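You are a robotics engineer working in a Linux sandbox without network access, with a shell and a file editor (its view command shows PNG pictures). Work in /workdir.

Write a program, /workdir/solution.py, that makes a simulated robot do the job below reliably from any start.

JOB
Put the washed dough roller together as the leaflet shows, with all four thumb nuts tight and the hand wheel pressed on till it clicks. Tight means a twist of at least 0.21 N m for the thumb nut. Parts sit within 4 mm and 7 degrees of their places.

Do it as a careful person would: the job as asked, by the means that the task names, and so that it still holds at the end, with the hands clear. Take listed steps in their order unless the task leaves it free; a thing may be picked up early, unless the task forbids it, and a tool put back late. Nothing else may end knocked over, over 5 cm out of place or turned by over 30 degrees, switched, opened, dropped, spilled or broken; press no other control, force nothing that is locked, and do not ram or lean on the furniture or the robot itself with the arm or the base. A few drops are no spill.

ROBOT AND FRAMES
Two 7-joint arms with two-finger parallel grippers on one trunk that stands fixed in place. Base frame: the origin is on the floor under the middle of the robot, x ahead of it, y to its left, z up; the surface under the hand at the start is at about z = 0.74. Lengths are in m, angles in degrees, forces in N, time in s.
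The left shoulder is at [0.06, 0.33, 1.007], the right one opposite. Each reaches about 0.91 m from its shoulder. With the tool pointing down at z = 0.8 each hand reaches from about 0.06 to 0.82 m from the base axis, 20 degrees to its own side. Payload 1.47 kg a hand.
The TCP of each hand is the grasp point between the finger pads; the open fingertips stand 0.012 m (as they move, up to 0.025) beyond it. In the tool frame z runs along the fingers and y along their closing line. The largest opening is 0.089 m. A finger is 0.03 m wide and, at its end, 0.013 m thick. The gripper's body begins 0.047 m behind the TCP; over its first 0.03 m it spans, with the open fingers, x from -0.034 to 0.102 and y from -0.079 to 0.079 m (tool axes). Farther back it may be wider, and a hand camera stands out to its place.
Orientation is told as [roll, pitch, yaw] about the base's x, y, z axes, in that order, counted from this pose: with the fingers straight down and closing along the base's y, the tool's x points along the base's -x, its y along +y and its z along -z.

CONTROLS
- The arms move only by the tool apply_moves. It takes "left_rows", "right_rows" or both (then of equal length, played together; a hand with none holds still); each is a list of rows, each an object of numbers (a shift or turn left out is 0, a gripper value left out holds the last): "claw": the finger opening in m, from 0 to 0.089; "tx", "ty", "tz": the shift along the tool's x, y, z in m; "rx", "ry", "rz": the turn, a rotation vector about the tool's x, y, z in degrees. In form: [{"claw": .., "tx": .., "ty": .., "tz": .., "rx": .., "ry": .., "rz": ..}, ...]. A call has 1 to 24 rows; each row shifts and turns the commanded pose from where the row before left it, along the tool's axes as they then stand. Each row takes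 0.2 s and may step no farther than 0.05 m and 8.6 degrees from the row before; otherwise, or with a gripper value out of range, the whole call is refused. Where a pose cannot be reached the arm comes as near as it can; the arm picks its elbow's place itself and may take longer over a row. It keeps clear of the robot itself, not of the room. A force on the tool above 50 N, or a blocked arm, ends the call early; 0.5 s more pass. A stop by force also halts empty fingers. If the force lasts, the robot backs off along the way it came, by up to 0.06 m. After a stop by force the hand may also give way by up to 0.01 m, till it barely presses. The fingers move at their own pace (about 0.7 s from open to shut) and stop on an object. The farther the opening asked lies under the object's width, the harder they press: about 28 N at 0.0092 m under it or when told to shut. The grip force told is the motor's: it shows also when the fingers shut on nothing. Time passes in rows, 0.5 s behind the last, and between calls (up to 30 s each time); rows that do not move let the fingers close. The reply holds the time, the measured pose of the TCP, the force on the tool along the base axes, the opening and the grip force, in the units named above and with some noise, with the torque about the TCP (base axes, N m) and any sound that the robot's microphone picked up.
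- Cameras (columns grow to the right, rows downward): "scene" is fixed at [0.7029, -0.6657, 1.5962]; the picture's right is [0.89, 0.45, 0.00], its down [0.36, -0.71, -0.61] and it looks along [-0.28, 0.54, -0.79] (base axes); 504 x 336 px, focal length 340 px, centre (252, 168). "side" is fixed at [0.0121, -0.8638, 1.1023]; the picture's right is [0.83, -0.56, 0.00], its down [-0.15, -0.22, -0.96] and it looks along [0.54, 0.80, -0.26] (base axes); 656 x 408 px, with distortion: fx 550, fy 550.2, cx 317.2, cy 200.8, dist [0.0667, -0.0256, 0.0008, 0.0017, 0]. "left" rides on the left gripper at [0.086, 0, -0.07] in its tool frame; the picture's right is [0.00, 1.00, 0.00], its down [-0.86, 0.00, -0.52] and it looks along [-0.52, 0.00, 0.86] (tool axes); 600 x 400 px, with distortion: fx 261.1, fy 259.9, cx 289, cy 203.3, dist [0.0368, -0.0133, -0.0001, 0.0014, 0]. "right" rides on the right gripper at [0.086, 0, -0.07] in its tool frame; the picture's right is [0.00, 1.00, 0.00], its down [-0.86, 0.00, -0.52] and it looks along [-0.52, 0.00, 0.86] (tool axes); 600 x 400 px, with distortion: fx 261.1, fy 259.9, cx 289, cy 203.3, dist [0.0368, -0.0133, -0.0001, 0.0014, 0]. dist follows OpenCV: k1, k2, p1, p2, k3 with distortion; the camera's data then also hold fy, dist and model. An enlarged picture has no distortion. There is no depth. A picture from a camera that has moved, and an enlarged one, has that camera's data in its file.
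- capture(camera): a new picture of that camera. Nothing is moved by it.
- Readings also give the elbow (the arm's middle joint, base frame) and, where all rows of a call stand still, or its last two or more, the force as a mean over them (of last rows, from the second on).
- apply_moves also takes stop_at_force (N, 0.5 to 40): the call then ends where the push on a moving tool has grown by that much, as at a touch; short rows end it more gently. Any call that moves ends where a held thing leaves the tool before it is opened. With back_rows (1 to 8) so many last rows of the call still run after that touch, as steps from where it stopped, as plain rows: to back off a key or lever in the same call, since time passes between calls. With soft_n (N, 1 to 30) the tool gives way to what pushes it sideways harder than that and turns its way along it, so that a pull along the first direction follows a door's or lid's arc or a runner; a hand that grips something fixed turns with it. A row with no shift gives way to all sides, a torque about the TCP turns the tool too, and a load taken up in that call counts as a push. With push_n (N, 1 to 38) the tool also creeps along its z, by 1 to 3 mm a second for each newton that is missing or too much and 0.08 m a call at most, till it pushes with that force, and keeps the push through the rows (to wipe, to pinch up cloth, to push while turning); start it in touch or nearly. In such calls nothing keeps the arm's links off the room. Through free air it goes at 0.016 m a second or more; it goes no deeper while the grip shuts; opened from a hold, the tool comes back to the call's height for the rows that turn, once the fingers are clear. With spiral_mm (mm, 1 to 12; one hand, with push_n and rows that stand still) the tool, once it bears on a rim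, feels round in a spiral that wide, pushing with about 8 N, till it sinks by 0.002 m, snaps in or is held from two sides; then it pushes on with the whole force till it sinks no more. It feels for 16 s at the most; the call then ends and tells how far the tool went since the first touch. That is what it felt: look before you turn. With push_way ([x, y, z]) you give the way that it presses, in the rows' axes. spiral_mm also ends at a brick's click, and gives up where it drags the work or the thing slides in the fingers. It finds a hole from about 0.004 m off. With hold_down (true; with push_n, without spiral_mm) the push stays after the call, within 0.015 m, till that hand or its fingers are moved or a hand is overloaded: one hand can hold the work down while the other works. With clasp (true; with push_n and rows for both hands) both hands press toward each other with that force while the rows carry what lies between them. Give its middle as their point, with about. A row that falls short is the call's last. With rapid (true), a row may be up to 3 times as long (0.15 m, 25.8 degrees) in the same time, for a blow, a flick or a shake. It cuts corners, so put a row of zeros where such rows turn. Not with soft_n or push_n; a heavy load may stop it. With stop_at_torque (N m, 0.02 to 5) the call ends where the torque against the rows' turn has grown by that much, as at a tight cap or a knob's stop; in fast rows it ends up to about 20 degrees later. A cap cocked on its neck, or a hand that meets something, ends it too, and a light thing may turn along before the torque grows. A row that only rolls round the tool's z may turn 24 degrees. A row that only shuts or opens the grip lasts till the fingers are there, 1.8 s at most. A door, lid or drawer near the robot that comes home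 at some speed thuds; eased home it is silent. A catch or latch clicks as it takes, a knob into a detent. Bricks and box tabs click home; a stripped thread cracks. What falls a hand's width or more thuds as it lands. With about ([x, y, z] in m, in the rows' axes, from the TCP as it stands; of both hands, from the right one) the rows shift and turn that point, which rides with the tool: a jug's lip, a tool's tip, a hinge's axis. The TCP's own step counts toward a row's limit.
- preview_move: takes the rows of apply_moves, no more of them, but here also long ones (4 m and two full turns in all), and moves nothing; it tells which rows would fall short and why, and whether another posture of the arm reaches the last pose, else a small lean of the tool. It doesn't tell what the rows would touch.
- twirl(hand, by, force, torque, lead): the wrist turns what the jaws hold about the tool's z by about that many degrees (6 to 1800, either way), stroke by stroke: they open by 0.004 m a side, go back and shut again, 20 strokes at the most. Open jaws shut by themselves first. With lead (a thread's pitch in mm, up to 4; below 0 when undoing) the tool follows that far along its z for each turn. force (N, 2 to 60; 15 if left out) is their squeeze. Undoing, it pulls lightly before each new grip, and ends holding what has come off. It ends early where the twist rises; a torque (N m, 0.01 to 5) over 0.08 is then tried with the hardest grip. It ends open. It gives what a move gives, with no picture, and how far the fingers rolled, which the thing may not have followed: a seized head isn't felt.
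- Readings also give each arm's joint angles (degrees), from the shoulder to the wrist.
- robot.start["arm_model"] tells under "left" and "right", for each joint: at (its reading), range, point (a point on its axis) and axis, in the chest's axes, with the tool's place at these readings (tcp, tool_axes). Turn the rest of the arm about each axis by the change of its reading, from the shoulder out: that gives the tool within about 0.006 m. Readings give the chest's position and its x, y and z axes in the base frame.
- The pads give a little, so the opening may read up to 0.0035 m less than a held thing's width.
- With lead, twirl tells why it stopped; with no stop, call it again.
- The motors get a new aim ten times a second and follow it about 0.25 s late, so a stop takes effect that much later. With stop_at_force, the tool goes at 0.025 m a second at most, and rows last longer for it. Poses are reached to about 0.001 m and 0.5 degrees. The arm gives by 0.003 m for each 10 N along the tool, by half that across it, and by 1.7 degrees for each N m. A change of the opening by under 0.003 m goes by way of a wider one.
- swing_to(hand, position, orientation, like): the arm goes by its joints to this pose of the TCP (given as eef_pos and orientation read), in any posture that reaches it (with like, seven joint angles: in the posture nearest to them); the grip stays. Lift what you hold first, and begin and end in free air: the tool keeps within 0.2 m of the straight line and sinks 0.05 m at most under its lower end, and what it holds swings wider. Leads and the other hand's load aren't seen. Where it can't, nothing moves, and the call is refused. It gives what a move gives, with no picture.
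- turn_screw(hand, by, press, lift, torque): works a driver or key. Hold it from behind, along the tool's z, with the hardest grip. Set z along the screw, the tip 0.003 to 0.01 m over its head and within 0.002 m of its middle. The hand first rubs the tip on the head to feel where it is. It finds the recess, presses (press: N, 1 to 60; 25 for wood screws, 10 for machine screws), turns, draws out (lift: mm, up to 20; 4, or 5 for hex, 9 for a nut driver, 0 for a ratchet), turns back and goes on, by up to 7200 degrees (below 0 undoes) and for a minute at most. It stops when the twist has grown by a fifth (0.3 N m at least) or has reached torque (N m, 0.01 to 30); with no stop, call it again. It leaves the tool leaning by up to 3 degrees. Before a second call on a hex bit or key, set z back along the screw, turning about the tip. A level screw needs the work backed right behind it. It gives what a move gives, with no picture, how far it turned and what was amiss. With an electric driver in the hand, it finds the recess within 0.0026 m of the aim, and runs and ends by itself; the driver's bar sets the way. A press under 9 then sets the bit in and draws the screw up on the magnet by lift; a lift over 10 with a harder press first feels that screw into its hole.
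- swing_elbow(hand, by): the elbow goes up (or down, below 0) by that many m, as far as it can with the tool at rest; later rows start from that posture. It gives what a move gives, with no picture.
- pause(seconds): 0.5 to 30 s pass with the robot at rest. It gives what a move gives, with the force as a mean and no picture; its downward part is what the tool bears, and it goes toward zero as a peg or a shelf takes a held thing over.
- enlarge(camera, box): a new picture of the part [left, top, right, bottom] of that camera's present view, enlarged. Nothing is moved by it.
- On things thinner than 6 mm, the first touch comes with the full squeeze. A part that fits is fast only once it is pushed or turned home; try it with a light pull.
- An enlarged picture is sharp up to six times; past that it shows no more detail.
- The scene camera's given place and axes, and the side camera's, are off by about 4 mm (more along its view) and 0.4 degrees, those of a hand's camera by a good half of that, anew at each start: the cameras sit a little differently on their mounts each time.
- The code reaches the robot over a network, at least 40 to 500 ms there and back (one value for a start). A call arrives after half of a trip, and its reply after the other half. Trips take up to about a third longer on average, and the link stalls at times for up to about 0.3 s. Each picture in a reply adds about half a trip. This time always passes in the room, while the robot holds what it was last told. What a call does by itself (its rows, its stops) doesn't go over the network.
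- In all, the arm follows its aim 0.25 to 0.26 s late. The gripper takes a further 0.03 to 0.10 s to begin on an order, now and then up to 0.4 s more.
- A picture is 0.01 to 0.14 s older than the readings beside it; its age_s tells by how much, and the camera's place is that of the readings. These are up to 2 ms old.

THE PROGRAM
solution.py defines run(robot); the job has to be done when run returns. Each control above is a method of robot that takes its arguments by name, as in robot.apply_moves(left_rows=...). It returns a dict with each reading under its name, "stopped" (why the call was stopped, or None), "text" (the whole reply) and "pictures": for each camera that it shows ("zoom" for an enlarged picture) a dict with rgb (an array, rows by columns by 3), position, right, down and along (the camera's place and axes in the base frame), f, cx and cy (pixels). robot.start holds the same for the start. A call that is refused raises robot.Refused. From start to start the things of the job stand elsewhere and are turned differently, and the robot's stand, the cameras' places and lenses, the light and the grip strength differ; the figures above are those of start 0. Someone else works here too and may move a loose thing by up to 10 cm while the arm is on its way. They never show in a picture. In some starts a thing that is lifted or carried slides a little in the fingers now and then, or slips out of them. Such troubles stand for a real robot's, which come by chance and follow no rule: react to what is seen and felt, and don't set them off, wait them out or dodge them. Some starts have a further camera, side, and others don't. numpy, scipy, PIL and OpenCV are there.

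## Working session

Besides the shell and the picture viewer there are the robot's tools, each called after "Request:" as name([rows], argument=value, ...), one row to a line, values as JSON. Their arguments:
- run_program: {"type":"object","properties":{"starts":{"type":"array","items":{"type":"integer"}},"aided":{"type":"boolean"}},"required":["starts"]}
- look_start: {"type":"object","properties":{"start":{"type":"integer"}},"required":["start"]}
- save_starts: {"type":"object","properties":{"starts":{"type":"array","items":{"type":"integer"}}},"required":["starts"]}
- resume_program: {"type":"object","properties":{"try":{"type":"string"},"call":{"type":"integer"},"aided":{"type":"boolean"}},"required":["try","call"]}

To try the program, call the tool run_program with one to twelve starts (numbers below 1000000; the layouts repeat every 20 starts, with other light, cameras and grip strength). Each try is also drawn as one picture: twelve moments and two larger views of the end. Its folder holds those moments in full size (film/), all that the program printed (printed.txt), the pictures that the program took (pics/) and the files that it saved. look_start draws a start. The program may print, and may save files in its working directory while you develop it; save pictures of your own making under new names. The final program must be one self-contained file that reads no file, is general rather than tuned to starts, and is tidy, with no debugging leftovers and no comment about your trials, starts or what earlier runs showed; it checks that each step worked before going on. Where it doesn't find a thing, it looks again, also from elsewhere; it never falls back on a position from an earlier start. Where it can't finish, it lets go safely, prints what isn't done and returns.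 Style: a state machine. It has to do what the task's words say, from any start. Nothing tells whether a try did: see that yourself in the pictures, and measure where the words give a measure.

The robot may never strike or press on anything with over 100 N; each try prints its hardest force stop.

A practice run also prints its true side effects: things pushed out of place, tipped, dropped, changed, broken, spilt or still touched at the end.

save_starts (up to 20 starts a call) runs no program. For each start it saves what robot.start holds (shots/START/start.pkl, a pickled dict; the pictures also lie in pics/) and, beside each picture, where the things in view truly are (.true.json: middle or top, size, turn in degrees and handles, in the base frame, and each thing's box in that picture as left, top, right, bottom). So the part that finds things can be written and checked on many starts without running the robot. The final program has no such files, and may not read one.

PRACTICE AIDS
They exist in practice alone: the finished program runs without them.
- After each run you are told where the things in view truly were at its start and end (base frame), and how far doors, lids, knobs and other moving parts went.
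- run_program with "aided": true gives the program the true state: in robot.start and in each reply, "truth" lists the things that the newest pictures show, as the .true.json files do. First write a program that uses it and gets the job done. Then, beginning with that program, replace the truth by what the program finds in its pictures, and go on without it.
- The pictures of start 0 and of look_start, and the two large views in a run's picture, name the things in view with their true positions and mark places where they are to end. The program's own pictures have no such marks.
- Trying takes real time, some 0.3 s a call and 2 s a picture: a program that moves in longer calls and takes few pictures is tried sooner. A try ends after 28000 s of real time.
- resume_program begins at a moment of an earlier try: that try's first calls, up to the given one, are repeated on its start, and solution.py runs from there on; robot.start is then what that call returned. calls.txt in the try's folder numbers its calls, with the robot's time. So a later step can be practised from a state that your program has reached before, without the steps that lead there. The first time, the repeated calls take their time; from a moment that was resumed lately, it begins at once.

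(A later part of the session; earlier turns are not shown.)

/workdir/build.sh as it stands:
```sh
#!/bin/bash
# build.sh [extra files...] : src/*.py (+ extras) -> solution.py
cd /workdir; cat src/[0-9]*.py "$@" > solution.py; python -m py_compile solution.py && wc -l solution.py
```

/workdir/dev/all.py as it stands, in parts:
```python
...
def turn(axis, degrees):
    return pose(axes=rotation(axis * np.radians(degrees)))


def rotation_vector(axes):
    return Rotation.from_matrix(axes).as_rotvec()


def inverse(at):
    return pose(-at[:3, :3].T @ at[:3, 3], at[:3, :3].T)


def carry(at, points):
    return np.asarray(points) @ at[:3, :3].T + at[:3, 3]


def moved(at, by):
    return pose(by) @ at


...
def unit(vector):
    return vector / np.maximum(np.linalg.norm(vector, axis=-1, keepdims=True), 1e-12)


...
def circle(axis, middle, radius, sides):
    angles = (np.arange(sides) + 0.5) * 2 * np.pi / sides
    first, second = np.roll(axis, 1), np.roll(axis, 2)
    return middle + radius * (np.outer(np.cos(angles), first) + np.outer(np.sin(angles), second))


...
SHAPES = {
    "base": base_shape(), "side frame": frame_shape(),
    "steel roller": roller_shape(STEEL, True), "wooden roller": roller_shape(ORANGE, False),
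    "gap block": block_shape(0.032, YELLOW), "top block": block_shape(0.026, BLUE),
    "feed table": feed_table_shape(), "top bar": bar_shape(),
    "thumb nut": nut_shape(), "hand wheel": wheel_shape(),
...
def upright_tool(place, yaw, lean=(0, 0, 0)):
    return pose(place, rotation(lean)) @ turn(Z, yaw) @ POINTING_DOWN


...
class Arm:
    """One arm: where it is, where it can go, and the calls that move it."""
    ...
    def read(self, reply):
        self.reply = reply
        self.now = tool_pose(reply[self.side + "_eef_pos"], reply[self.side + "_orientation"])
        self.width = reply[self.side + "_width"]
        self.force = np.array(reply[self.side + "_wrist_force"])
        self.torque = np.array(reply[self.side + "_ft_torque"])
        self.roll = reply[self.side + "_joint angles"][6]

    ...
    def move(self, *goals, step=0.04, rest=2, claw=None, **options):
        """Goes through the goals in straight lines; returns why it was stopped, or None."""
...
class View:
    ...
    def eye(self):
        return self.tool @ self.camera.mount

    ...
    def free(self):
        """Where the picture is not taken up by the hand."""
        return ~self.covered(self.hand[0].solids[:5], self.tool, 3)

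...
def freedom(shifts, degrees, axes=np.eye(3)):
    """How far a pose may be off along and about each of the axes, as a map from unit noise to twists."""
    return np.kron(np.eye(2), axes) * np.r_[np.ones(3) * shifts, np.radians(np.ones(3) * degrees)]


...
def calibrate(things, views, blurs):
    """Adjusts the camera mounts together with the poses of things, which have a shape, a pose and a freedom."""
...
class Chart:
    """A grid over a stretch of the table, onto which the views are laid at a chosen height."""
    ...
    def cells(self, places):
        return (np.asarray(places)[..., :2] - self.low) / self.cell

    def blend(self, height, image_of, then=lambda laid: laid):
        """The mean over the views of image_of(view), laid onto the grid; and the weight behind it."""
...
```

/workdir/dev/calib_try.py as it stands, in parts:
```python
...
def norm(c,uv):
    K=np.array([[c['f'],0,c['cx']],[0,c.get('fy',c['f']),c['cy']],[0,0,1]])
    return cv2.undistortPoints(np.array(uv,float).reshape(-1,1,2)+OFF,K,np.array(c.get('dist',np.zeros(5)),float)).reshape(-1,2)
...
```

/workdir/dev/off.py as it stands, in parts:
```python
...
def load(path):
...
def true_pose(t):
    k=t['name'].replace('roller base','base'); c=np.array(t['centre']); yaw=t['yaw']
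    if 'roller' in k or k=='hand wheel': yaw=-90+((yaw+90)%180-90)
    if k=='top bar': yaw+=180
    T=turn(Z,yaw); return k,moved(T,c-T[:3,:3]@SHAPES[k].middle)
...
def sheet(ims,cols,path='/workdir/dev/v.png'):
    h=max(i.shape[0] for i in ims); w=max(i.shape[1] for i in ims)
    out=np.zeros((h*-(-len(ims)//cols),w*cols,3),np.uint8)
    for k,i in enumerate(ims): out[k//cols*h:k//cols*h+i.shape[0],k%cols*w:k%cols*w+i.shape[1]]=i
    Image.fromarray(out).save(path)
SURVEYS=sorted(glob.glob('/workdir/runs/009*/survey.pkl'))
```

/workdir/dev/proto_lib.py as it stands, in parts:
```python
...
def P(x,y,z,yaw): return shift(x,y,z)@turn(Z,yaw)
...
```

View /workdir/dev/v.png

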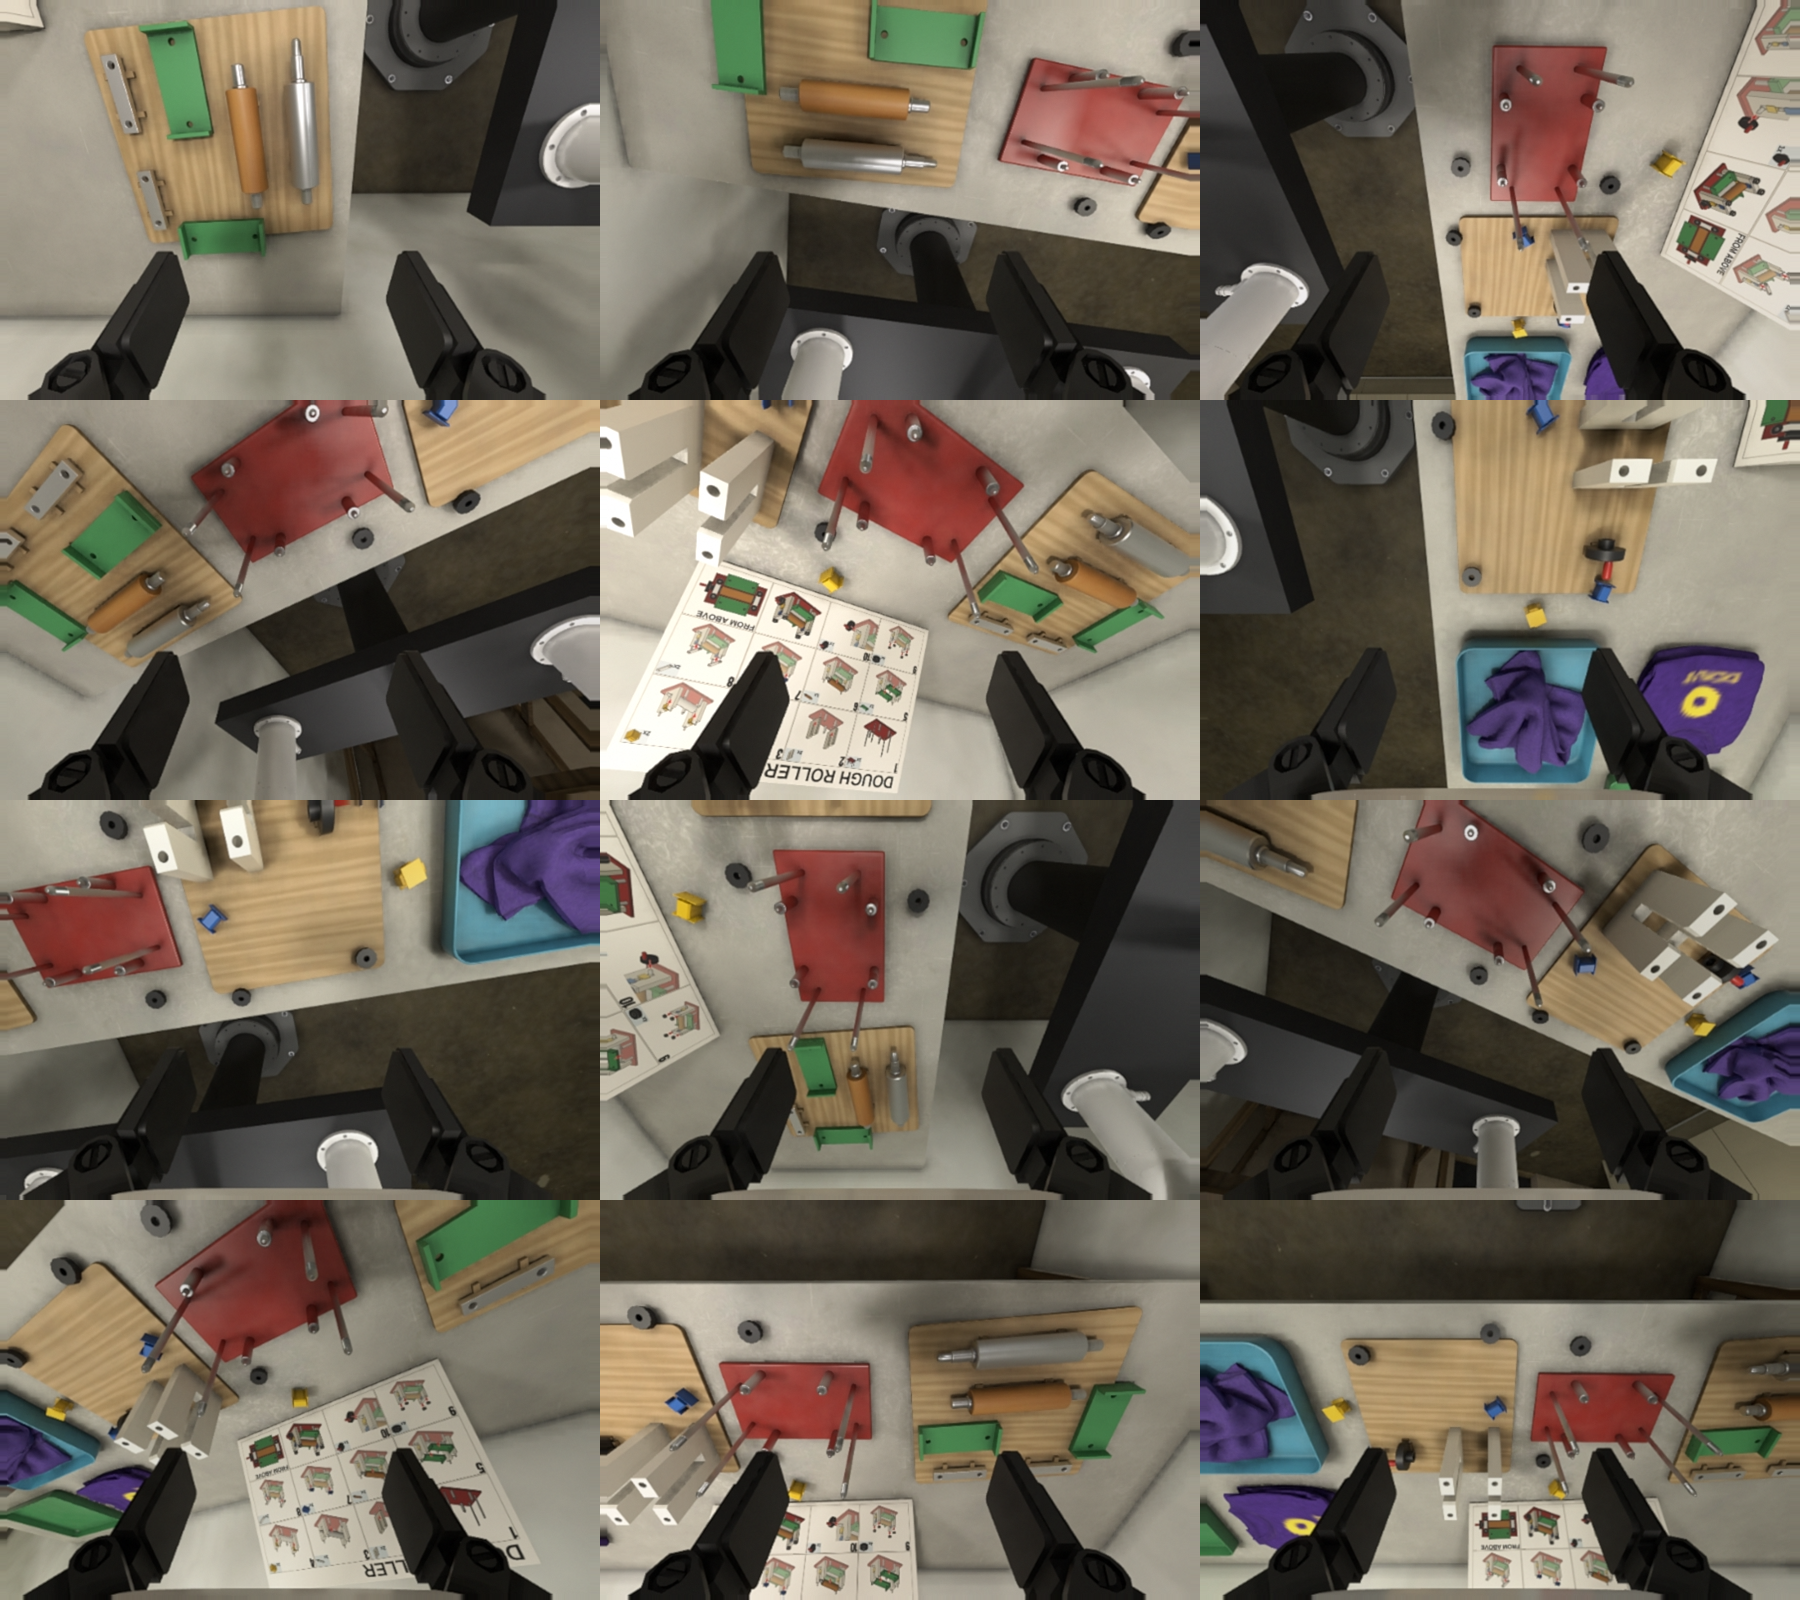

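```bash
cd /workdir; cat > dev/t_leaf.py <<'E'
exec(open('/workdir/dev/off.py').read())
def cloud(views):
    sift=cv2.SIFT_create(contrastThreshold=0.03)
    found=[sift.detectAndCompute(cv2.cvtColor(v.rgb,cv2.COLOR_RGB2GRAY),v.free.astype(np.uint8)) for v in views]
    rays=[v.rays([k.pt for k in f[0]]) for v,f in zip(views,found)]
    pts=[]
    for i,j in itertools.combinations(range(len(views)),2):
        m=[(a.queryIdx,a.trainIdx) for a,b in cv2.BFMatcher().knnMatch(found[i][1],found[j][1],k=2) if a.distance<.75*b.distance]
        if not m: continue
        m=np.array(m); a,b=rays[i][m[:,0]],rays[j][m[:,1]]; base=views[j].eye[:3,3]-views[i].eye[:3,3]
        n=np.cross(a,b); s=np.linalg.norm(n,axis=1)
        far=(np.cross(base,b)*n).sum(1)/s**2
        ok=(s>.15)&(abs(n@base)<.002*s)&(far>.1)
        pts.append((views[i].eye[:3,3]+a*far[:,None])[ok])
    return np.vstack(pts)
ims=[]
for path in SURVEYS:
    arms,views,truth=load(path); tp=[true_pose(t) for t in truth]
    base=types.SimpleNamespace(shape=SHAPES['base'],at=[T for k,T in tp if k=='base'][0],loose=freedom((.003,.003,.00005),(0,0,2)))
    calibrate([base],views,(.004,.003,.002,.0015,.001,.0005))
    views+= [a.camera.first for a in arms.values()]
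    t0=time.time(); P=cloud(views); P=P[(P[:,2]>.755)&(P[:,2]<1.2)]
    for k,T in tp: P=P[(abs(carry(inverse(T),P)-SHAPES[k].middle)>SHAPES[k].half+.01).any(1)]
    rng=np.random.default_rng(0); tri=P[rng.integers(len(P),size=(500,3))]; n=unit(np.cross(tri[:,1]-tri[:,0],tri[:,2]-tri[:,0]))
    on=(abs(P@n.T-(n*tri[:,0]).sum(1))<.004)&(abs(n[:,2])<.9)&(np.linalg.norm(n,axis=1)>.5); Q=P[on[:,on.sum(0).argmax()]]
    c=Q.mean(0); nn=np.linalg.svd(Q-c,full_matrices=False)[2][2]; nn*=np.sign(nn[2]); u=unit(np.cross(Z,nn)); w=np.cross(nn,u)
    foot=c+w*(.74-c[2])/w[2]
    rest=P[~on[:,on.sum(0).argmax()]]
    print(path[-22:-11],len(P),len(Q),'n',nn,'foot',foot,'base',base.at[:2,3],'u',np.percentile((Q-c)@u,[0,2,98,100]),'z',np.percentile(Q[:,2],[0,2,98,100]),round(time.time()-t0,1),'rest z',np.percentile(rest[:,2],[50,90]))
    ch=Chart(views,(.1,-.7),(1.05,.8),.003,[(SHAPES[k],T) for k,T in tp])
    im=ch.blend(.74,lambda v:v.rgb.astype(np.float32))[0].clip(0,255).astype(np.uint8)
    for p in Q: cv2.circle(im,tuple(ch.cells(p).astype(int).tolist()),1,(255,0,0),-1)
    for p in rest: cv2.circle(im,tuple(ch.cells(p).astype(int).tolist()),1,(0,255,255),-1)
    ims.append(im)
sheet(ims,5)
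import json
for n in range(20):
    s=pickle.load(open(f'shots/{n}/start.pkl','rb')); print(n,s['left_eef_pos'],s['right_eef_pos'],s['left_orientation'],s['right_orientation'],s['chest position'])
E
python dev/t_leaf.py
```

```text
009_start10 507 417 n [-0.87 -0.04  0.5 ] foot [ 0.82 -0.02  0.74] base [ 0.58 -0.01] u [-0.19 -0.18  0.19  0.2 ] z [0.76 0.76 0.96 0.99] 1.8 rest z [0.79 0.97]
009_start11 1182 1110 n [-0.86  0.07  0.5 ] foot [ 0.68 -0.03  0.74] base [ 0.51 -0.04] u [-0.24 -0.21  0.14  0.15] z [0.76 0.76 0.94 0.99] 3.0 rest z [0.81 0.92]
009_start12 1132 1048 n [-0.86  0.11  0.5 ] foot [0.71 0.13 0.74] base [0.53 0.11] u [-0.19 -0.16  0.19  0.21] z [0.76 0.76 0.94 1.  ] 2.1 rest z [0.8  0.93]
009_start15 954 856 n [-0.86  0.04  0.5 ] foot [0.65 0.16 0.74] base [0.38 0.18] u [-0.2  -0.16  0.19  0.36] z [0.76 0.76 0.94 1.  ] 2.4 rest z [0.8 1. ]
009_start18 1060 971 n [-0.86  0.01  0.5 ] foot [0.66 0.11 0.74] base [0.43 0.08] u [-0.23 -0.19  0.16  0.19] z [0.76 0.76 0.94 0.96] 2.1 rest z [0.87 0.98]
009_start19 1002 930 n [-0.86  0.04  0.5 ] foot [0.6  0.11 0.74] base [0.43 0.15] u [-0.22 -0.21  0.17  0.18] z [0.76 0.76 0.95 0.99] 2.1 rest z [0.8  0.96]
/009_start4 1127 1045 n [-0.86 -0.06  0.5 ] foot [0.67 0.03 0.74] base [0.41 0.  ] u [-0.2  -0.18  0.19  0.23] z [0.76 0.76 0.94 1.  ] 2.5 rest z [0.79 0.95]
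/009_start6 884 830 n [-0.86  0.1   0.5 ] foot [0.66 0.06 0.74] base [0.39 0.08] u [-0.21 -0.18  0.18  0.19] z [0.76 0.76 0.91 0.99] 1.7 rest z [0.8  0.94]
/009_start7 992 888 n [-0.86  0.02  0.5 ] foot [0.71 0.07 0.74] base [0.46 0.06] u [-0.2  -0.17  0.19  0.22] z [0.76 0.76 0.94 0.99] 2.3 rest z [0.79 0.94]
/009_start8 1143 1060 n [-0.86  0.02  0.5 ] foot [0.64 0.12 0.74] base [0.47 0.1 ] u [-0.21 -0.18  0.18  0.19] z [0.76 0.76 0.94 1.  ] 2.5 rest z [0.8  1.01]
0 [0.386, 0.0664, 1.0516] [0.4549, -0.3408, 1.0211] [0.0, 0.0, 0.1] [0.0, 0.0, 0.0] [-0.0001, -0.0001, 1.007]
1 [0.481, 0.1056, 1.0527] [0.3853, -0.2561, 1.0822] [0.0, 0.0, 0.0] [0.0, 0.0, 0.1] [-0.0001, -0.0001, 1.0069]
2 [0.4849, 0.224, 1.0046] [0.4383, -0.1494, 1.0668] [0.0, -0.1, 0.1] [0.0, -0.1, 0.0] [-0.0002, -0.0001, 1.0071]
3 [0.4612, 0.04, 1.0046] [0.4881, -0.3128, 1.0069] [0.0, -0.1, 0.1] [0.0, 0.0, 0.0] [-0.0001, -0.0001, 1.0072]
4 [0.3835, 0.0788, 1.0895] [0.4025, -0.2285, 1.0749] [0.0, 0.0, 0.0] [0.0, 0.0, 0.1] [0.0001, 0.0001, 1.007]
5 [0.421, 0.1922, 1.0531] [0.4473, -0.6711, 1.0305] [0.0, 0.0, 0.0] [0.0, 0.0, 0.0] [0.0002, -0.0001, 1.0069]
6 [0.426, 0.1811, 1.0416] [0.4394, -0.1447, 1.0185] [0.0, 0.0, 0.0] [0.0, 0.0, 0.0] [0.0001, 0.0, 1.0069]
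7 [0.3748, 0.1144, 1.0919] [0.4362, -0.2582, 1.0543] [0.0, 0.0, 0.0] [0.0, 0.0, 0.0] [-0.0, 0.0, 1.0071]
8 [0.4348, 0.2871, 1.0505] [0.448, -0.1162, 1.0361] [0.0, 0.0, 0.0] [0.0, 0.0, 0.0] [0.0, 0.0, 1.007]
9 [0.4324, 0.165, 1.0137] [0.43, -0.1708, 1.0226] [0.0, 0.0, 0.0] [0.0, 0.0, 0.0] [-0.0, -0.0001, 1.0068]
10 [0.4446, 0.1283, 1.037] [0.418, -0.198, 1.0586] [0.0, 0.0, 0.0] [0.0, 0.0, 0.0] [-0.0, 0.0001, 1.0071]
11 [0.4612, 0.0371, 1.0199] [0.3541, -0.2978, 1.0974] [0.0, 0.0, 0.0] [0.0, 0.0, 0.1] [-0.0001, -0.0, 1.007]
12 [0.4307, 0.1694, 1.025] [0.4219, -0.1907, 1.0511] [0.0, 0.0, 0.0] [0.0, -0.1, 0.0] [-0.0002, 0.0002, 1.007]
13 [0.4132, 0.2091, 1.0539] [0.4244, -0.1846, 1.0694] [0.0, 0.0, 0.0] [0.0, 0.0, 0.0] [-0.0001, 0.0001, 1.007]
14 [0.4296, 0.1723, 1.0091] [0.4244, -0.185, 1.0419] [0.0, 0.0, 0.0] [0.0, -0.1, 0.0] [0.0, 0.0001, 1.007]
15 [0.4402, 0.3021, 1.0507] [0.3711, -0.1252, 1.0961] [0.0, 0.0, 0.1] [0.0, 0.0, 0.0] [-0.0, 0.0002, 1.0071]
16 [0.4506, 0.3988, 1.0116] [0.3891, -0.0454, 1.0778] [0.0, -0.1, 0.0] [0.0, 0.0, 0.0] [0.0001, 0.0001, 1.0069]
17 [0.4373, 0.1519, 1.0096] [0.351, -0.1736, 1.0962] [0.0, 0.0, 0.0] [0.0, 0.0, 0.0] [-0.0001, 0.0001, 1.007]
18 [0.4121, 0.2107, 1.0877] [0.3656, -0.1402, 1.087] [0.0, 0.0, 0.1] [0.0, 0.0, 0.0] [-0.0, 0.0, 1.0069]
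19 [0.4501, 0.3958, 1.0201] [0.3872, -0.0582, 1.0689] [0.0, -0.1, 0.0] [0.0, 0.0, 0.0] [-0.0001, 0.0001, 1.007]
```

View /workdir/dev/v.png

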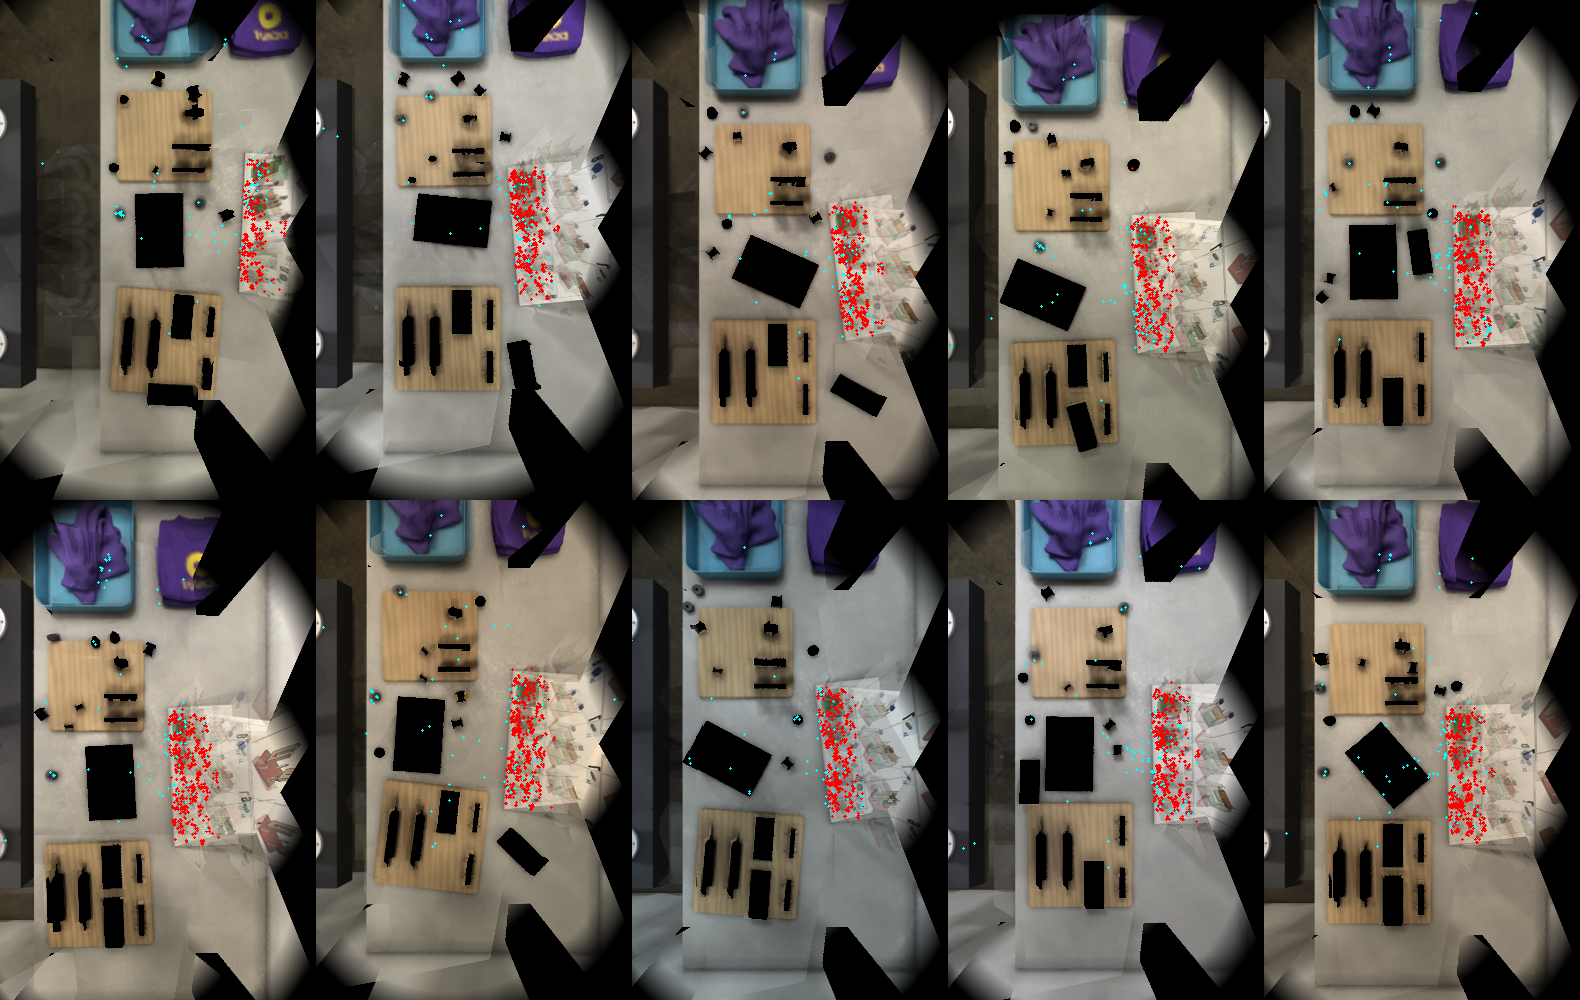

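```bash
cd /workdir; df -h . | tail -1; free -g | head -2; ls runs/014_start0 runs/014_start0/pics | head -30; head -5 runs/014_start0/calls.txt | cut -c1-300; grep -rl preview runs/*/printed.txt runs/*/calls.txt | head; cat runs/014_start0/pics/$(ls runs/014_start0/pics | grep json | head -6 | tail -1) | head -c 900; python - <<'E'
import pickle
s=pickle.load(open('shots/0/start.pkl','rb'))
print(s.keys()); print(s['arm_model']['left'])
E
```

```text
/dev/vda        252G  2.0G   80G   3% /
               total        used        free      shared  buff/cache   available
Mem:               3           0           3           0           0           3
runs/014_start0:
calls.txt
film
film.png
pics
printed.txt
solution.py

runs/014_start0/pics:
097_left.json
097_left.png
099_left.json
099_left.png
110_left.json
110_left.png
113_left.json
113_left.png
122_left.json
122_left.png
124_left.json
124_left.png
141_right.json
141_right.png
143_right.json
143_right.png
154_right.json
154_right.png
157_right.json
157_right.png
169_left.json
1 4.3 s apply_moves
2 9.9 s apply_moves
3 11.7 s apply_moves
4 14.5 s apply_moves
5 15.8 s apply_moves
{"position": [0.3876, -0.1426, 0.9223], "right": [-0.9963, -0.0866, 0.0021], "down": [-0.0732, 0.8534, 0.5161], "along": [-0.0465, 0.5141, -0.8565], "f": 261.1, "cx": 289.0, "cy": 203.3, "fy": 259.9, "dist": [0.0368, -0.0133, -0.0001, 0.0014, 0], "model": "radial", "age_s": 0.028}dict_keys(['stopped', 'text', 'time_s', 'left_eef_pos', 'left_orientation', 'left_wrist_force', 'left_ft_torque', 'left_width', 'left_finger_force', 'left_joint angles', 'left_elbow', 'right_eef_pos', 'right_orientation', 'right_wrist_force', 'right_ft_torque', 'right_width', 'right_finger_force', 'right_joint angles', 'right_elbow', 'chest position', 'chest axes', 'pictures',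 'arm_model'])
{'at': [34.79, -11.72, 3.76, 115.44, 0.78, 76.23, -141.67], 'range': [[-175.0, 175.0], [-116.0, 118.0], [-175.0, 175.0], [-3.0, 181.0], [-175.0, 175.0], [-95.0, 178.0], [-175.0, 175.0]], 'point': [[0.06, 0.33, 0.0], [0.06, 0.33, 0.0], [0.0111, 0.364, 0.2869], [0.0513, 0.3319, 0.2975], [0.3262, 0.1135, 0.2915], [0.3262, 0.1135, 0.2915], [0.3859, 0.0664, 0.1945]], 'axis': [[0.0, 0.0, -1.0], [0.5706, 0.8212, 0.0], [0.1669, -0.1159, -0.9791], [0.6221, 0.7828, 0.0133], [-0.7625, 0.6018, 0.2375], [0.6196, 0.7849, 0.0002], [-0.0005, 0.0002, 1.0]], 'slides': [False, False, False, False, False, False, False], 'tcp': [0.386, 0.0664, 0.0447], 'tool_axes': [[-1.0, -0.0007, -0.0005], [-0.0007, 1.0, -0.0002], [0.0005, -0.0002, -1.0]]}
```

```bash
cd /workdir; for f in $(grep -l -i "preview\|fall short\|reach" runs/*/printed.txt); do echo $f; grep -i -A1 "preview\|fall short\|reach" $f | head -8 | cut -c1-420; done; grep -h -i "heard\|left the tool\|leaves" runs/*/printed.txt | cut -c1-400 | sort | uniq | head -8
```

```text
8 -2.6 [ 1.  -5.8 -4.1] [-0.03  0.09  0.08] ([0.389, -0.18, 0.794], 4.0, 90) ([0.38, -0.066, 0.794], -175.0, 90) ([0.379, -0.058, 0.821], 95.0, 0) right joints allow a turn about the tool's z of: [250.0, -150.0] / heard: snap
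```

```bash
cd /workdir; cat > dev/p5.py <<'E'


def show(tag, r): print(tag, {k: v for k, v in r.items() if k != 'pictures' and not k.startswith(('left_', 'right_', 'chest'))})
def rows_to(a, *goals):
    rows, last = [], a.now
    for t in goals:
        c = inverse(last) @ t
        rows.append(dict(zip(("tx", "ty", "tz", "rx", "ry", "rz"), np.r_[c[:3, 3], np.degrees(rotation_vector(c[:3, :3]))].tolist()))); last = t
    return rows
def run(robot):
    import os, time
    print(os.getcwd(), os.cpu_count(), cv2.getNumThreads())
    a = Arm(robot, 'left')
    for g in ([upright_tool((.5, .3, .95), 90), upright_tool((.5, .3, .8), 120)], [upright_tool((.5, .3, .95), 90), upright_tool((.85, .3, .8), 120)],
              [upright_tool((.5, .3, .95), -80)], [upright_tool((.5, .3, .95), 90), upright_tool((.4, .3, .85), 120) @ turn(Y, 60)],
              [upright_tool((.45, -.3, 1.02), 90)]):
        t = time.time()
        try: show('preview', robot.preview_move(left_rows=rows_to(a, *g)))
        except robot.Refused as e: print('refused', e)
        print(time.time() - t)
    a.move(upright_tool((.5, .3, .95), 90)); show('move', a.reply)
    a.move(upright_tool((.85, .3, .95), 90)); show('far', a.reply); print(a.now[:3, 3])
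    a.move(moved(a.now, (-.1, 0, 0))); show('back', a.reply); print(a.now[:3, 3])
    r = robot.enlarge(camera='left', box=[200, 100, 320, 180]); print(r['pictures']['zoom']['rgb'].shape, {k: v for k, v in r['pictures']['zoom'].items() if k != 'rgb'})
    r = robot.enlarge(camera='left', box=[200, 100, 300, 200]); print(r['pictures']['zoom']['rgb'].shape)
    a.read(robot.pause(seconds=1)); print(a.reply['text'])
    t = time.time(); c = time.process_time(); x = np.random.rand(600, 600)
    for i in range(200): np.exp(x)
    print(time.time() - t, time.process_time() - c)
E
./build.sh dev/p5.py; python - <<'E'
import numpy as np,time
x=np.random.rand(600,600); t=time.time()
for i in range(200): np.exp(x)
print(time.time()-t)
E
(for i in $(seq 40); do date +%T; ps -eo rss,pcpu,args --sort=-rss | head -3 | cut -c1-60; sleep 3; done > /tmp/mon.txt 2>&1 &) 
```

```text
918 solution.py
0.20916390419006348
```

Request:
run_program(starts=[0], aided=true)

```text
start 0: the program ran to its end; ended at 12 s after 11 calls; force stops 0; side effects: none; picture: runs/016_start0/film.png
truly, at the start (base frame, m): roller base middle [0.379, -0.058, 0.821], turned 95.0 degrees; steel roller middle [0.381, 0.25, 0.769], turned -180.0 degrees; wooden roller middle [0.456, 0.26, 0.769], turned -180.0 degrees; side frame middle [0.56, -0.24, 0.81], turned -90.0 degrees; gap block middle [0.469, -0.375, 0.765], turned -102.0 degrees; top block middle [0.732, -0.353, 0.753], turned -149.0 degrees; top bar middle [0.615, 0.335, 0.761], turned -180.0 degrees; feed table middle [0.734, 0.276, 0.753], turned 73.0 degrees; side frame middle [0.56, -0.31, 0.81], turned -90.0 degrees; gap block middle [0.518, -0.172, 0.756], turned 53.0 degrees; top block middle [0.424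, -0.296, 0.762], turned 27.0 degrees; top bar middle [0.615, 0.185, 0.761], turned -180.0 degrees; feed table middle [0.537, 0.288, 0.762], turned -99.0 degrees; hand wheel middle [0.561, -0.412, 0.775], turned 178.0 degrees; thumb nut middle [0.69, -0.294, 0.747], turned -169.0 degrees; thumb nut middle [0.575, -0.117, 0.747], turned -59.0 degrees
truly, at the end (base frame, m): roller base middle [0.379, -0.058, 0.821], turned 95.0 degrees; steel roller middle [0.381, 0.25, 0.769], turned -180.0 degrees; wooden roller middle [0.456, 0.26, 0.769], turned -180.0 degrees; side frame middle [0.56, -0.24, 0.81], turned -90.0 degrees; gap block middle [0.469, -0.375, 0.765], turned -102.0 degrees; top block middle [0.732, -0.353, 0.753], turned -149.0 degrees; top bar middle [0.615, 0.335, 0.761], turned -180.0 degrees; feed table middle [0.734, 0.276, 0.753], turned 73.0 degrees; side frame middle [0.56, -0.31, 0.81], turned -90.0 degrees; gap block middle [0.518, -0.172, 0.756], turned 53.0 degrees; top block middle [0.424, -0.296, 0.762], turned 27.0 degrees; top bar middle [0.615, 0.185, 0.761], turned -180.0 degrees; feed table middle [0.537, 0.288, 0.762], turned -99.0 degrees; hand wheel middle [0.561, -0.412, 0.775], turned 178.0 degrees; thumb nut middle [0.69, -0.294, 0.747], turned -169.0 degrees; thumb nut middle [0.575, -0.117, 0.747], turned -59.0 degrees
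ar', 'centre': [0.615, 0.335, 0.761], 'size': [0.02, 0.096, 0.01], 'yaw': -180.0, 'tilt': 0, 'foot_top_z': [0.756, 0.766]}, {'name': 'feed table', 'centre': [0.734, 0.276, 0.753], 'size': [0.132, 0.058, 0.026], 'yaw': 73.0, 'tilt': 0, 'foot_top_z': [0.74, 0.766]}, {'name': 'side frame', 'centre': [0.56, -0.31, 0.81], 'size': [0.02, 0.096, 0.123], 'yaw': -90.0, 'tilt': 0, 'foot_top_z': [0.749, 0.872]}, {'name': 'gap block', 'centre': [0.518, -0.172, 0.756], 'size': [0.028, 0.028, 0.032], 'yaw': 53.0, 'tilt': 0, 'foot_top_z': [0.74, 0.772]}, {'name': 'top block', 'centre': [0.424, -0.296, 0.762], 'size': [0.028, 0.028, 0.026], 'yaw': 27.0, 'tilt': 0, 'foot_top_z': [0.749, 0.775]}, {'name': 'top bar', 'centre': [0.615, 0.185, 0.761], 'size': [0.02, 0.096, 0.01], 'yaw': -180.0, 'tilt': 0, 'foot_top_z': [0.756, 0.766]}, {'name': 'feed table', 'centre': [0.537, 0.288, 0.762], 'size': [0.132, 0.058, 0.026], 'yaw': -99.0, 'tilt': 0, 'foot_top_z': [0.749, 0.775]}, {'name': 'hand wheel', 'centre': [0.561, -0.412, 0.775], 'size': [0.052, 0.052, 0.052], 'yaw': 178.0, 'tilt': 90, 'foot_top_z': [0.748, 0.801]}, {'name': 'thumb nut', 'centre': [0.69, -0.294, 0.747], 'size': [0.03, 0.03, 0.015], 'yaw': -169.0, 'tilt': 0, 'foot_top_z': [0.74, 0.755]}, {'name': 'thumb nut', 'centre': [0.575, -0.117, 0.747], 'size': [0.03, 0.03, 0.015], 'yaw': -59.0, 'tilt': 0, 'foot_top_z': [0.74, 0.755]}]}
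[0.6559 0.2996 0.9491]
(396, 600, 3) {'position': array([0.6567, 0.2148, 1.0206]), 'right': array([-1.e+00, -2.e-03,  2.e-04]), 'down': array([-0.0017,  0.8566,  0.516 ]), 'along': array([-0.0012,  0.516 , -0.8566]), 'f': 1293.5, 'cx': 443.0, 'cy': 511.2, 'age_s': 0.017}
(396, 600, 3)
time_s: 11.9
left_eef_pos: [0.6561, 0.2995, 0.9491]
left_orientation: [0.0, 0.0, 90.0]
left_wrist_force: [0.2, 0.0, 0.0]
left_mean force: [-0.09, -0.28, 0.23]
left_ft_torque: [-0.01, 0.0, 0.02]
left_width: 0.0889
left_finger_force: 0.1
left_joint angles: [7.3, 25.6, -5.5, 85.9, 2.6, 68.6, -88.6]
left_elbow: [0.2351, 0.3154, 1.249]
right_eef_pos: [0.4548, -0.3411, 1.0211]
right_orientation: [0.0, 0.0, 0.0]
right_wrist_force: [0.0, -0.3, -0.4]
right_mean force: [-0.21, 0.09, 0.08]
right_ft_torque: [0.01, 0.01, -0.01]
right_width: 0.0889
right_finger_force: 0.1
right_joint angles: [67.6, -33.2, -55.8, 123.1, -27.5, 78.5, -157.4]
right_elbow: [0.0483, -0.4747, 1.2694]
chest position: [-0.0001, -0.0001, 1.007]
chest axes: [[1.0, 0.0, 0.0], [0.0, 1.0, 0.0], [0.0, 0.0, 1.0]]
0.1700289249420166 0.16980314800000018
```

```bash
cd /workdir; sed "s/, 'truth'.*//" runs/016_start0/printed.txt | head -16 | cut -c1-900; head -24 /tmp/mon.txt
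```

```text
/workdir/runs/016_start0 2 2
preview {'stopped': None, 'text': 'every row is in reach', 'every row is in reach': ''
0.5639538764953613
preview {'stopped': None, 'text': 'left hand would fall short: row 2 (row 2: the arm is stretched; short by 0.075 m and 6.0 degrees; no clear posture reaches the last pose from here)', 'left hand would fall short': 'row 2 (row 2: the arm is stretched; short by 0.075 m and 6.0 degrees; no clear posture reaches the last pose from here)'
0.9265468120574951
preview {'stopped': None, 'text': 'left hand would fall short: row 1 (row 1: joint 7 at its end (1 is at the shoulder); short by 0.056 m and 16.0 degrees; another posture of the arm reaches the last pose)', 'left hand would fall short': 'row 1 (row 1: joint 7 at its end (1 is at the shoulder); short by 0.056 m and 16.0 degrees; another posture of the arm reaches the last pose)'
0.6774647235870361
preview {'stopped': None, 'text': 'every row is in reach', 'every row is in reach': ''
0.5392806529998779
preview {'stopped': None, 'text': 'left hand would fall short: row 1 (row 1: the arm is stretched; short by 0.079 m and 18.0 degrees; no clear posture reaches the last pose from here; it does with the tool turned by [-21.0, -21.0, 0.0] degrees about the base axes)', 'left hand would fall short': 'row 1 (row 1: the arm is stretched; short by 0.079 m and 18.0 degrees; no clear posture reaches the last pose from here; it does with the tool turned by [-21.0, -21.0, 0.0] degrees about the base axes)'
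0.7697830200195312
move {'stopped': None, 'text': "time_s: 5.0\nleft_eef_pos: [0.5, 0.3002, 0.9504]\nleft_orientation: [0.0, -0.1, 89.8]\nleft_wrist_force: [-0.1, 0.3, 0.2]\nleft_mean force: [0.21, 0.15, -0.17]\nleft_ft_torque: [0.03, 0.0, 0.01]\nleft_width: 0.0889\nleft_finger_force: 0.0\nleft_joint angles: [13.1, -4.4, -9.0, 124.6, -0.9, 59.8, -85.6]\nleft_elbow: [0.0905, 0.33, 1.301]\nright_eef_pos: [0.4548, -0.341, 1.0211]\nright_orientation: [0.0, 0.0, 0.0]\nright_wrist_force: [-0.4, -1.0, -0.2]\nright_mean force: [0.06, -0.03, 0.02]\nright_ft_torque: [0.0, -0.01, 0.01]\nright_width: 0.0889\nright_finger_force: 0.1\nright_joint angles: [67.6, -33.2, -55.8, 123.1, -27.5, 78.5, -157.4]\nright_elbow: [0.0475, -0.4724, 1.2667]\nleft joints allow a turn about the tool's z of: [90.0, -260.0]\nchest position: [-0.0001, -0.0001, 1.007]\nchest axes: [[1.0, 0.0, 0.0], [0.0, 1.0, 0.0], [0.0, 0.0, 1.0]]", 'time_s
far {'stopped': None, 'text': "time_s: 7.3\nleft_eef_pos: [0.7558, 0.3002, 0.9491]\nleft_orientation: [0.0, -0.1, 89.8]\nleft_wrist_force: [-0.1, -0.9, -0.4]\nleft_ft_torque: [0.03, -0.01, 0.0]\nleft_width: 0.0889\nleft_finger_force: 0.0\nleft_joint angles: [3.8, 63.3, -6.3, 22.4, 5.6, 94.5, -88.9]\nleft_elbow: [0.3437, 0.3179, 1.0929]\nleft hand out of reach, approached as far as the arm can: row 7 (row 7: the arm is stretched; short by 0.017 m and 0.0 degrees)\nright_eef_pos: [0.4548, -0.341, 1.0211]\nright_orientation: [0.0, 0.0, 0.1]\nright_wrist_force: [0.3, -0.2, 0.2]\nright_ft_torque: [0.01, -0.02, 0.01]\nright_width: 0.0889\nright_finger_force: 0.1\nright_joint angles: [67.6, -33.2, -55.7, 123.1, -27.5, 78.5, -157.4]\nright_elbow: [0.046, -0.4692, 1.2673]\nleft joints allow a turn about the tool's z of: [90.0, -270.0]\nchest position: [-0.0001, -0.0001, 1.007]\nchest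 axes: [[1.0,
[0.7558 0.3002 0.9491]
back {'stopped': None, 'text': "time_s: 9.3\nleft_eef_pos: [0.6559, 0.2996, 0.9491]\nleft_orientation: [0.0, 0.0, 90.0]\nleft_wrist_force: [-0.2, -1.0, 0.7]\nleft_mean force: [-0.25, 0.05, 0.03]\nleft_ft_torque: [-0.01, 0.01, -0.03]\nleft_width: 0.0889\nleft_finger_force: 0.0\nleft_joint angles: [7.3, 25.6, -5.5, 86.0, 2.6, 68.6, -88.6]\nleft_elbow: [0.2351, 0.3154, 1.249]\nright_eef_pos: [0.4547, -0.341, 1.021]\nright_orientation: [0.0, 0.0, 0.1]\nright_wrist_force: [0.6, -0.9, 0.4]\nright_mean force: [0.02, -0.09, 0.17]\nright_ft_torque: [-0.02, 0.0, -0.03]\nright_width: 0.0889\nright_finger_force: 0.2\nright_joint angles: [67.6, -33.2, -55.7, 123.1, -27.5, 78.5, -157.4]\nright_elbow: [0.0483, -0.4747, 1.2694]\nleft joints allow a turn about the tool's z of: [90.0, -280.0]\nchest position: [-0.0001, -0.0001, 1.007]\nchest axes: [[1.0, 0.0001, 0.0], [-0.0001, 1.0, 0.0], [0.0, 0.0, 1.0]]
[0.6559 0.2996 0.9491]
09:30:01
  RSS %CPU COMMAND
12880  0.4 /process_api --firecracker-init --addr 0.0.0.0:20
09:30:04
  RSS %CPU COMMAND
13284  0.4 /process_api --firecracker-init --addr 0.0.0.0:20
09:30:07
  RSS %CPU COMMAND
13284  0.4 /process_api --firecracker-init --addr 0.0.0.0:20
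09:30:10
  RSS %CPU COMMAND
13284  0.4 /process_api --firecracker-init --addr 0.0.0.0:20
09:30:13
  RSS %CPU COMMAND
12880  0.4 /process_api --firecracker-init --addr 0.0.0.0:20
09:30:16
  RSS %CPU COMMAND
12880  0.4 /process_api --firecracker-init --addr 0.0.0.0:20
```

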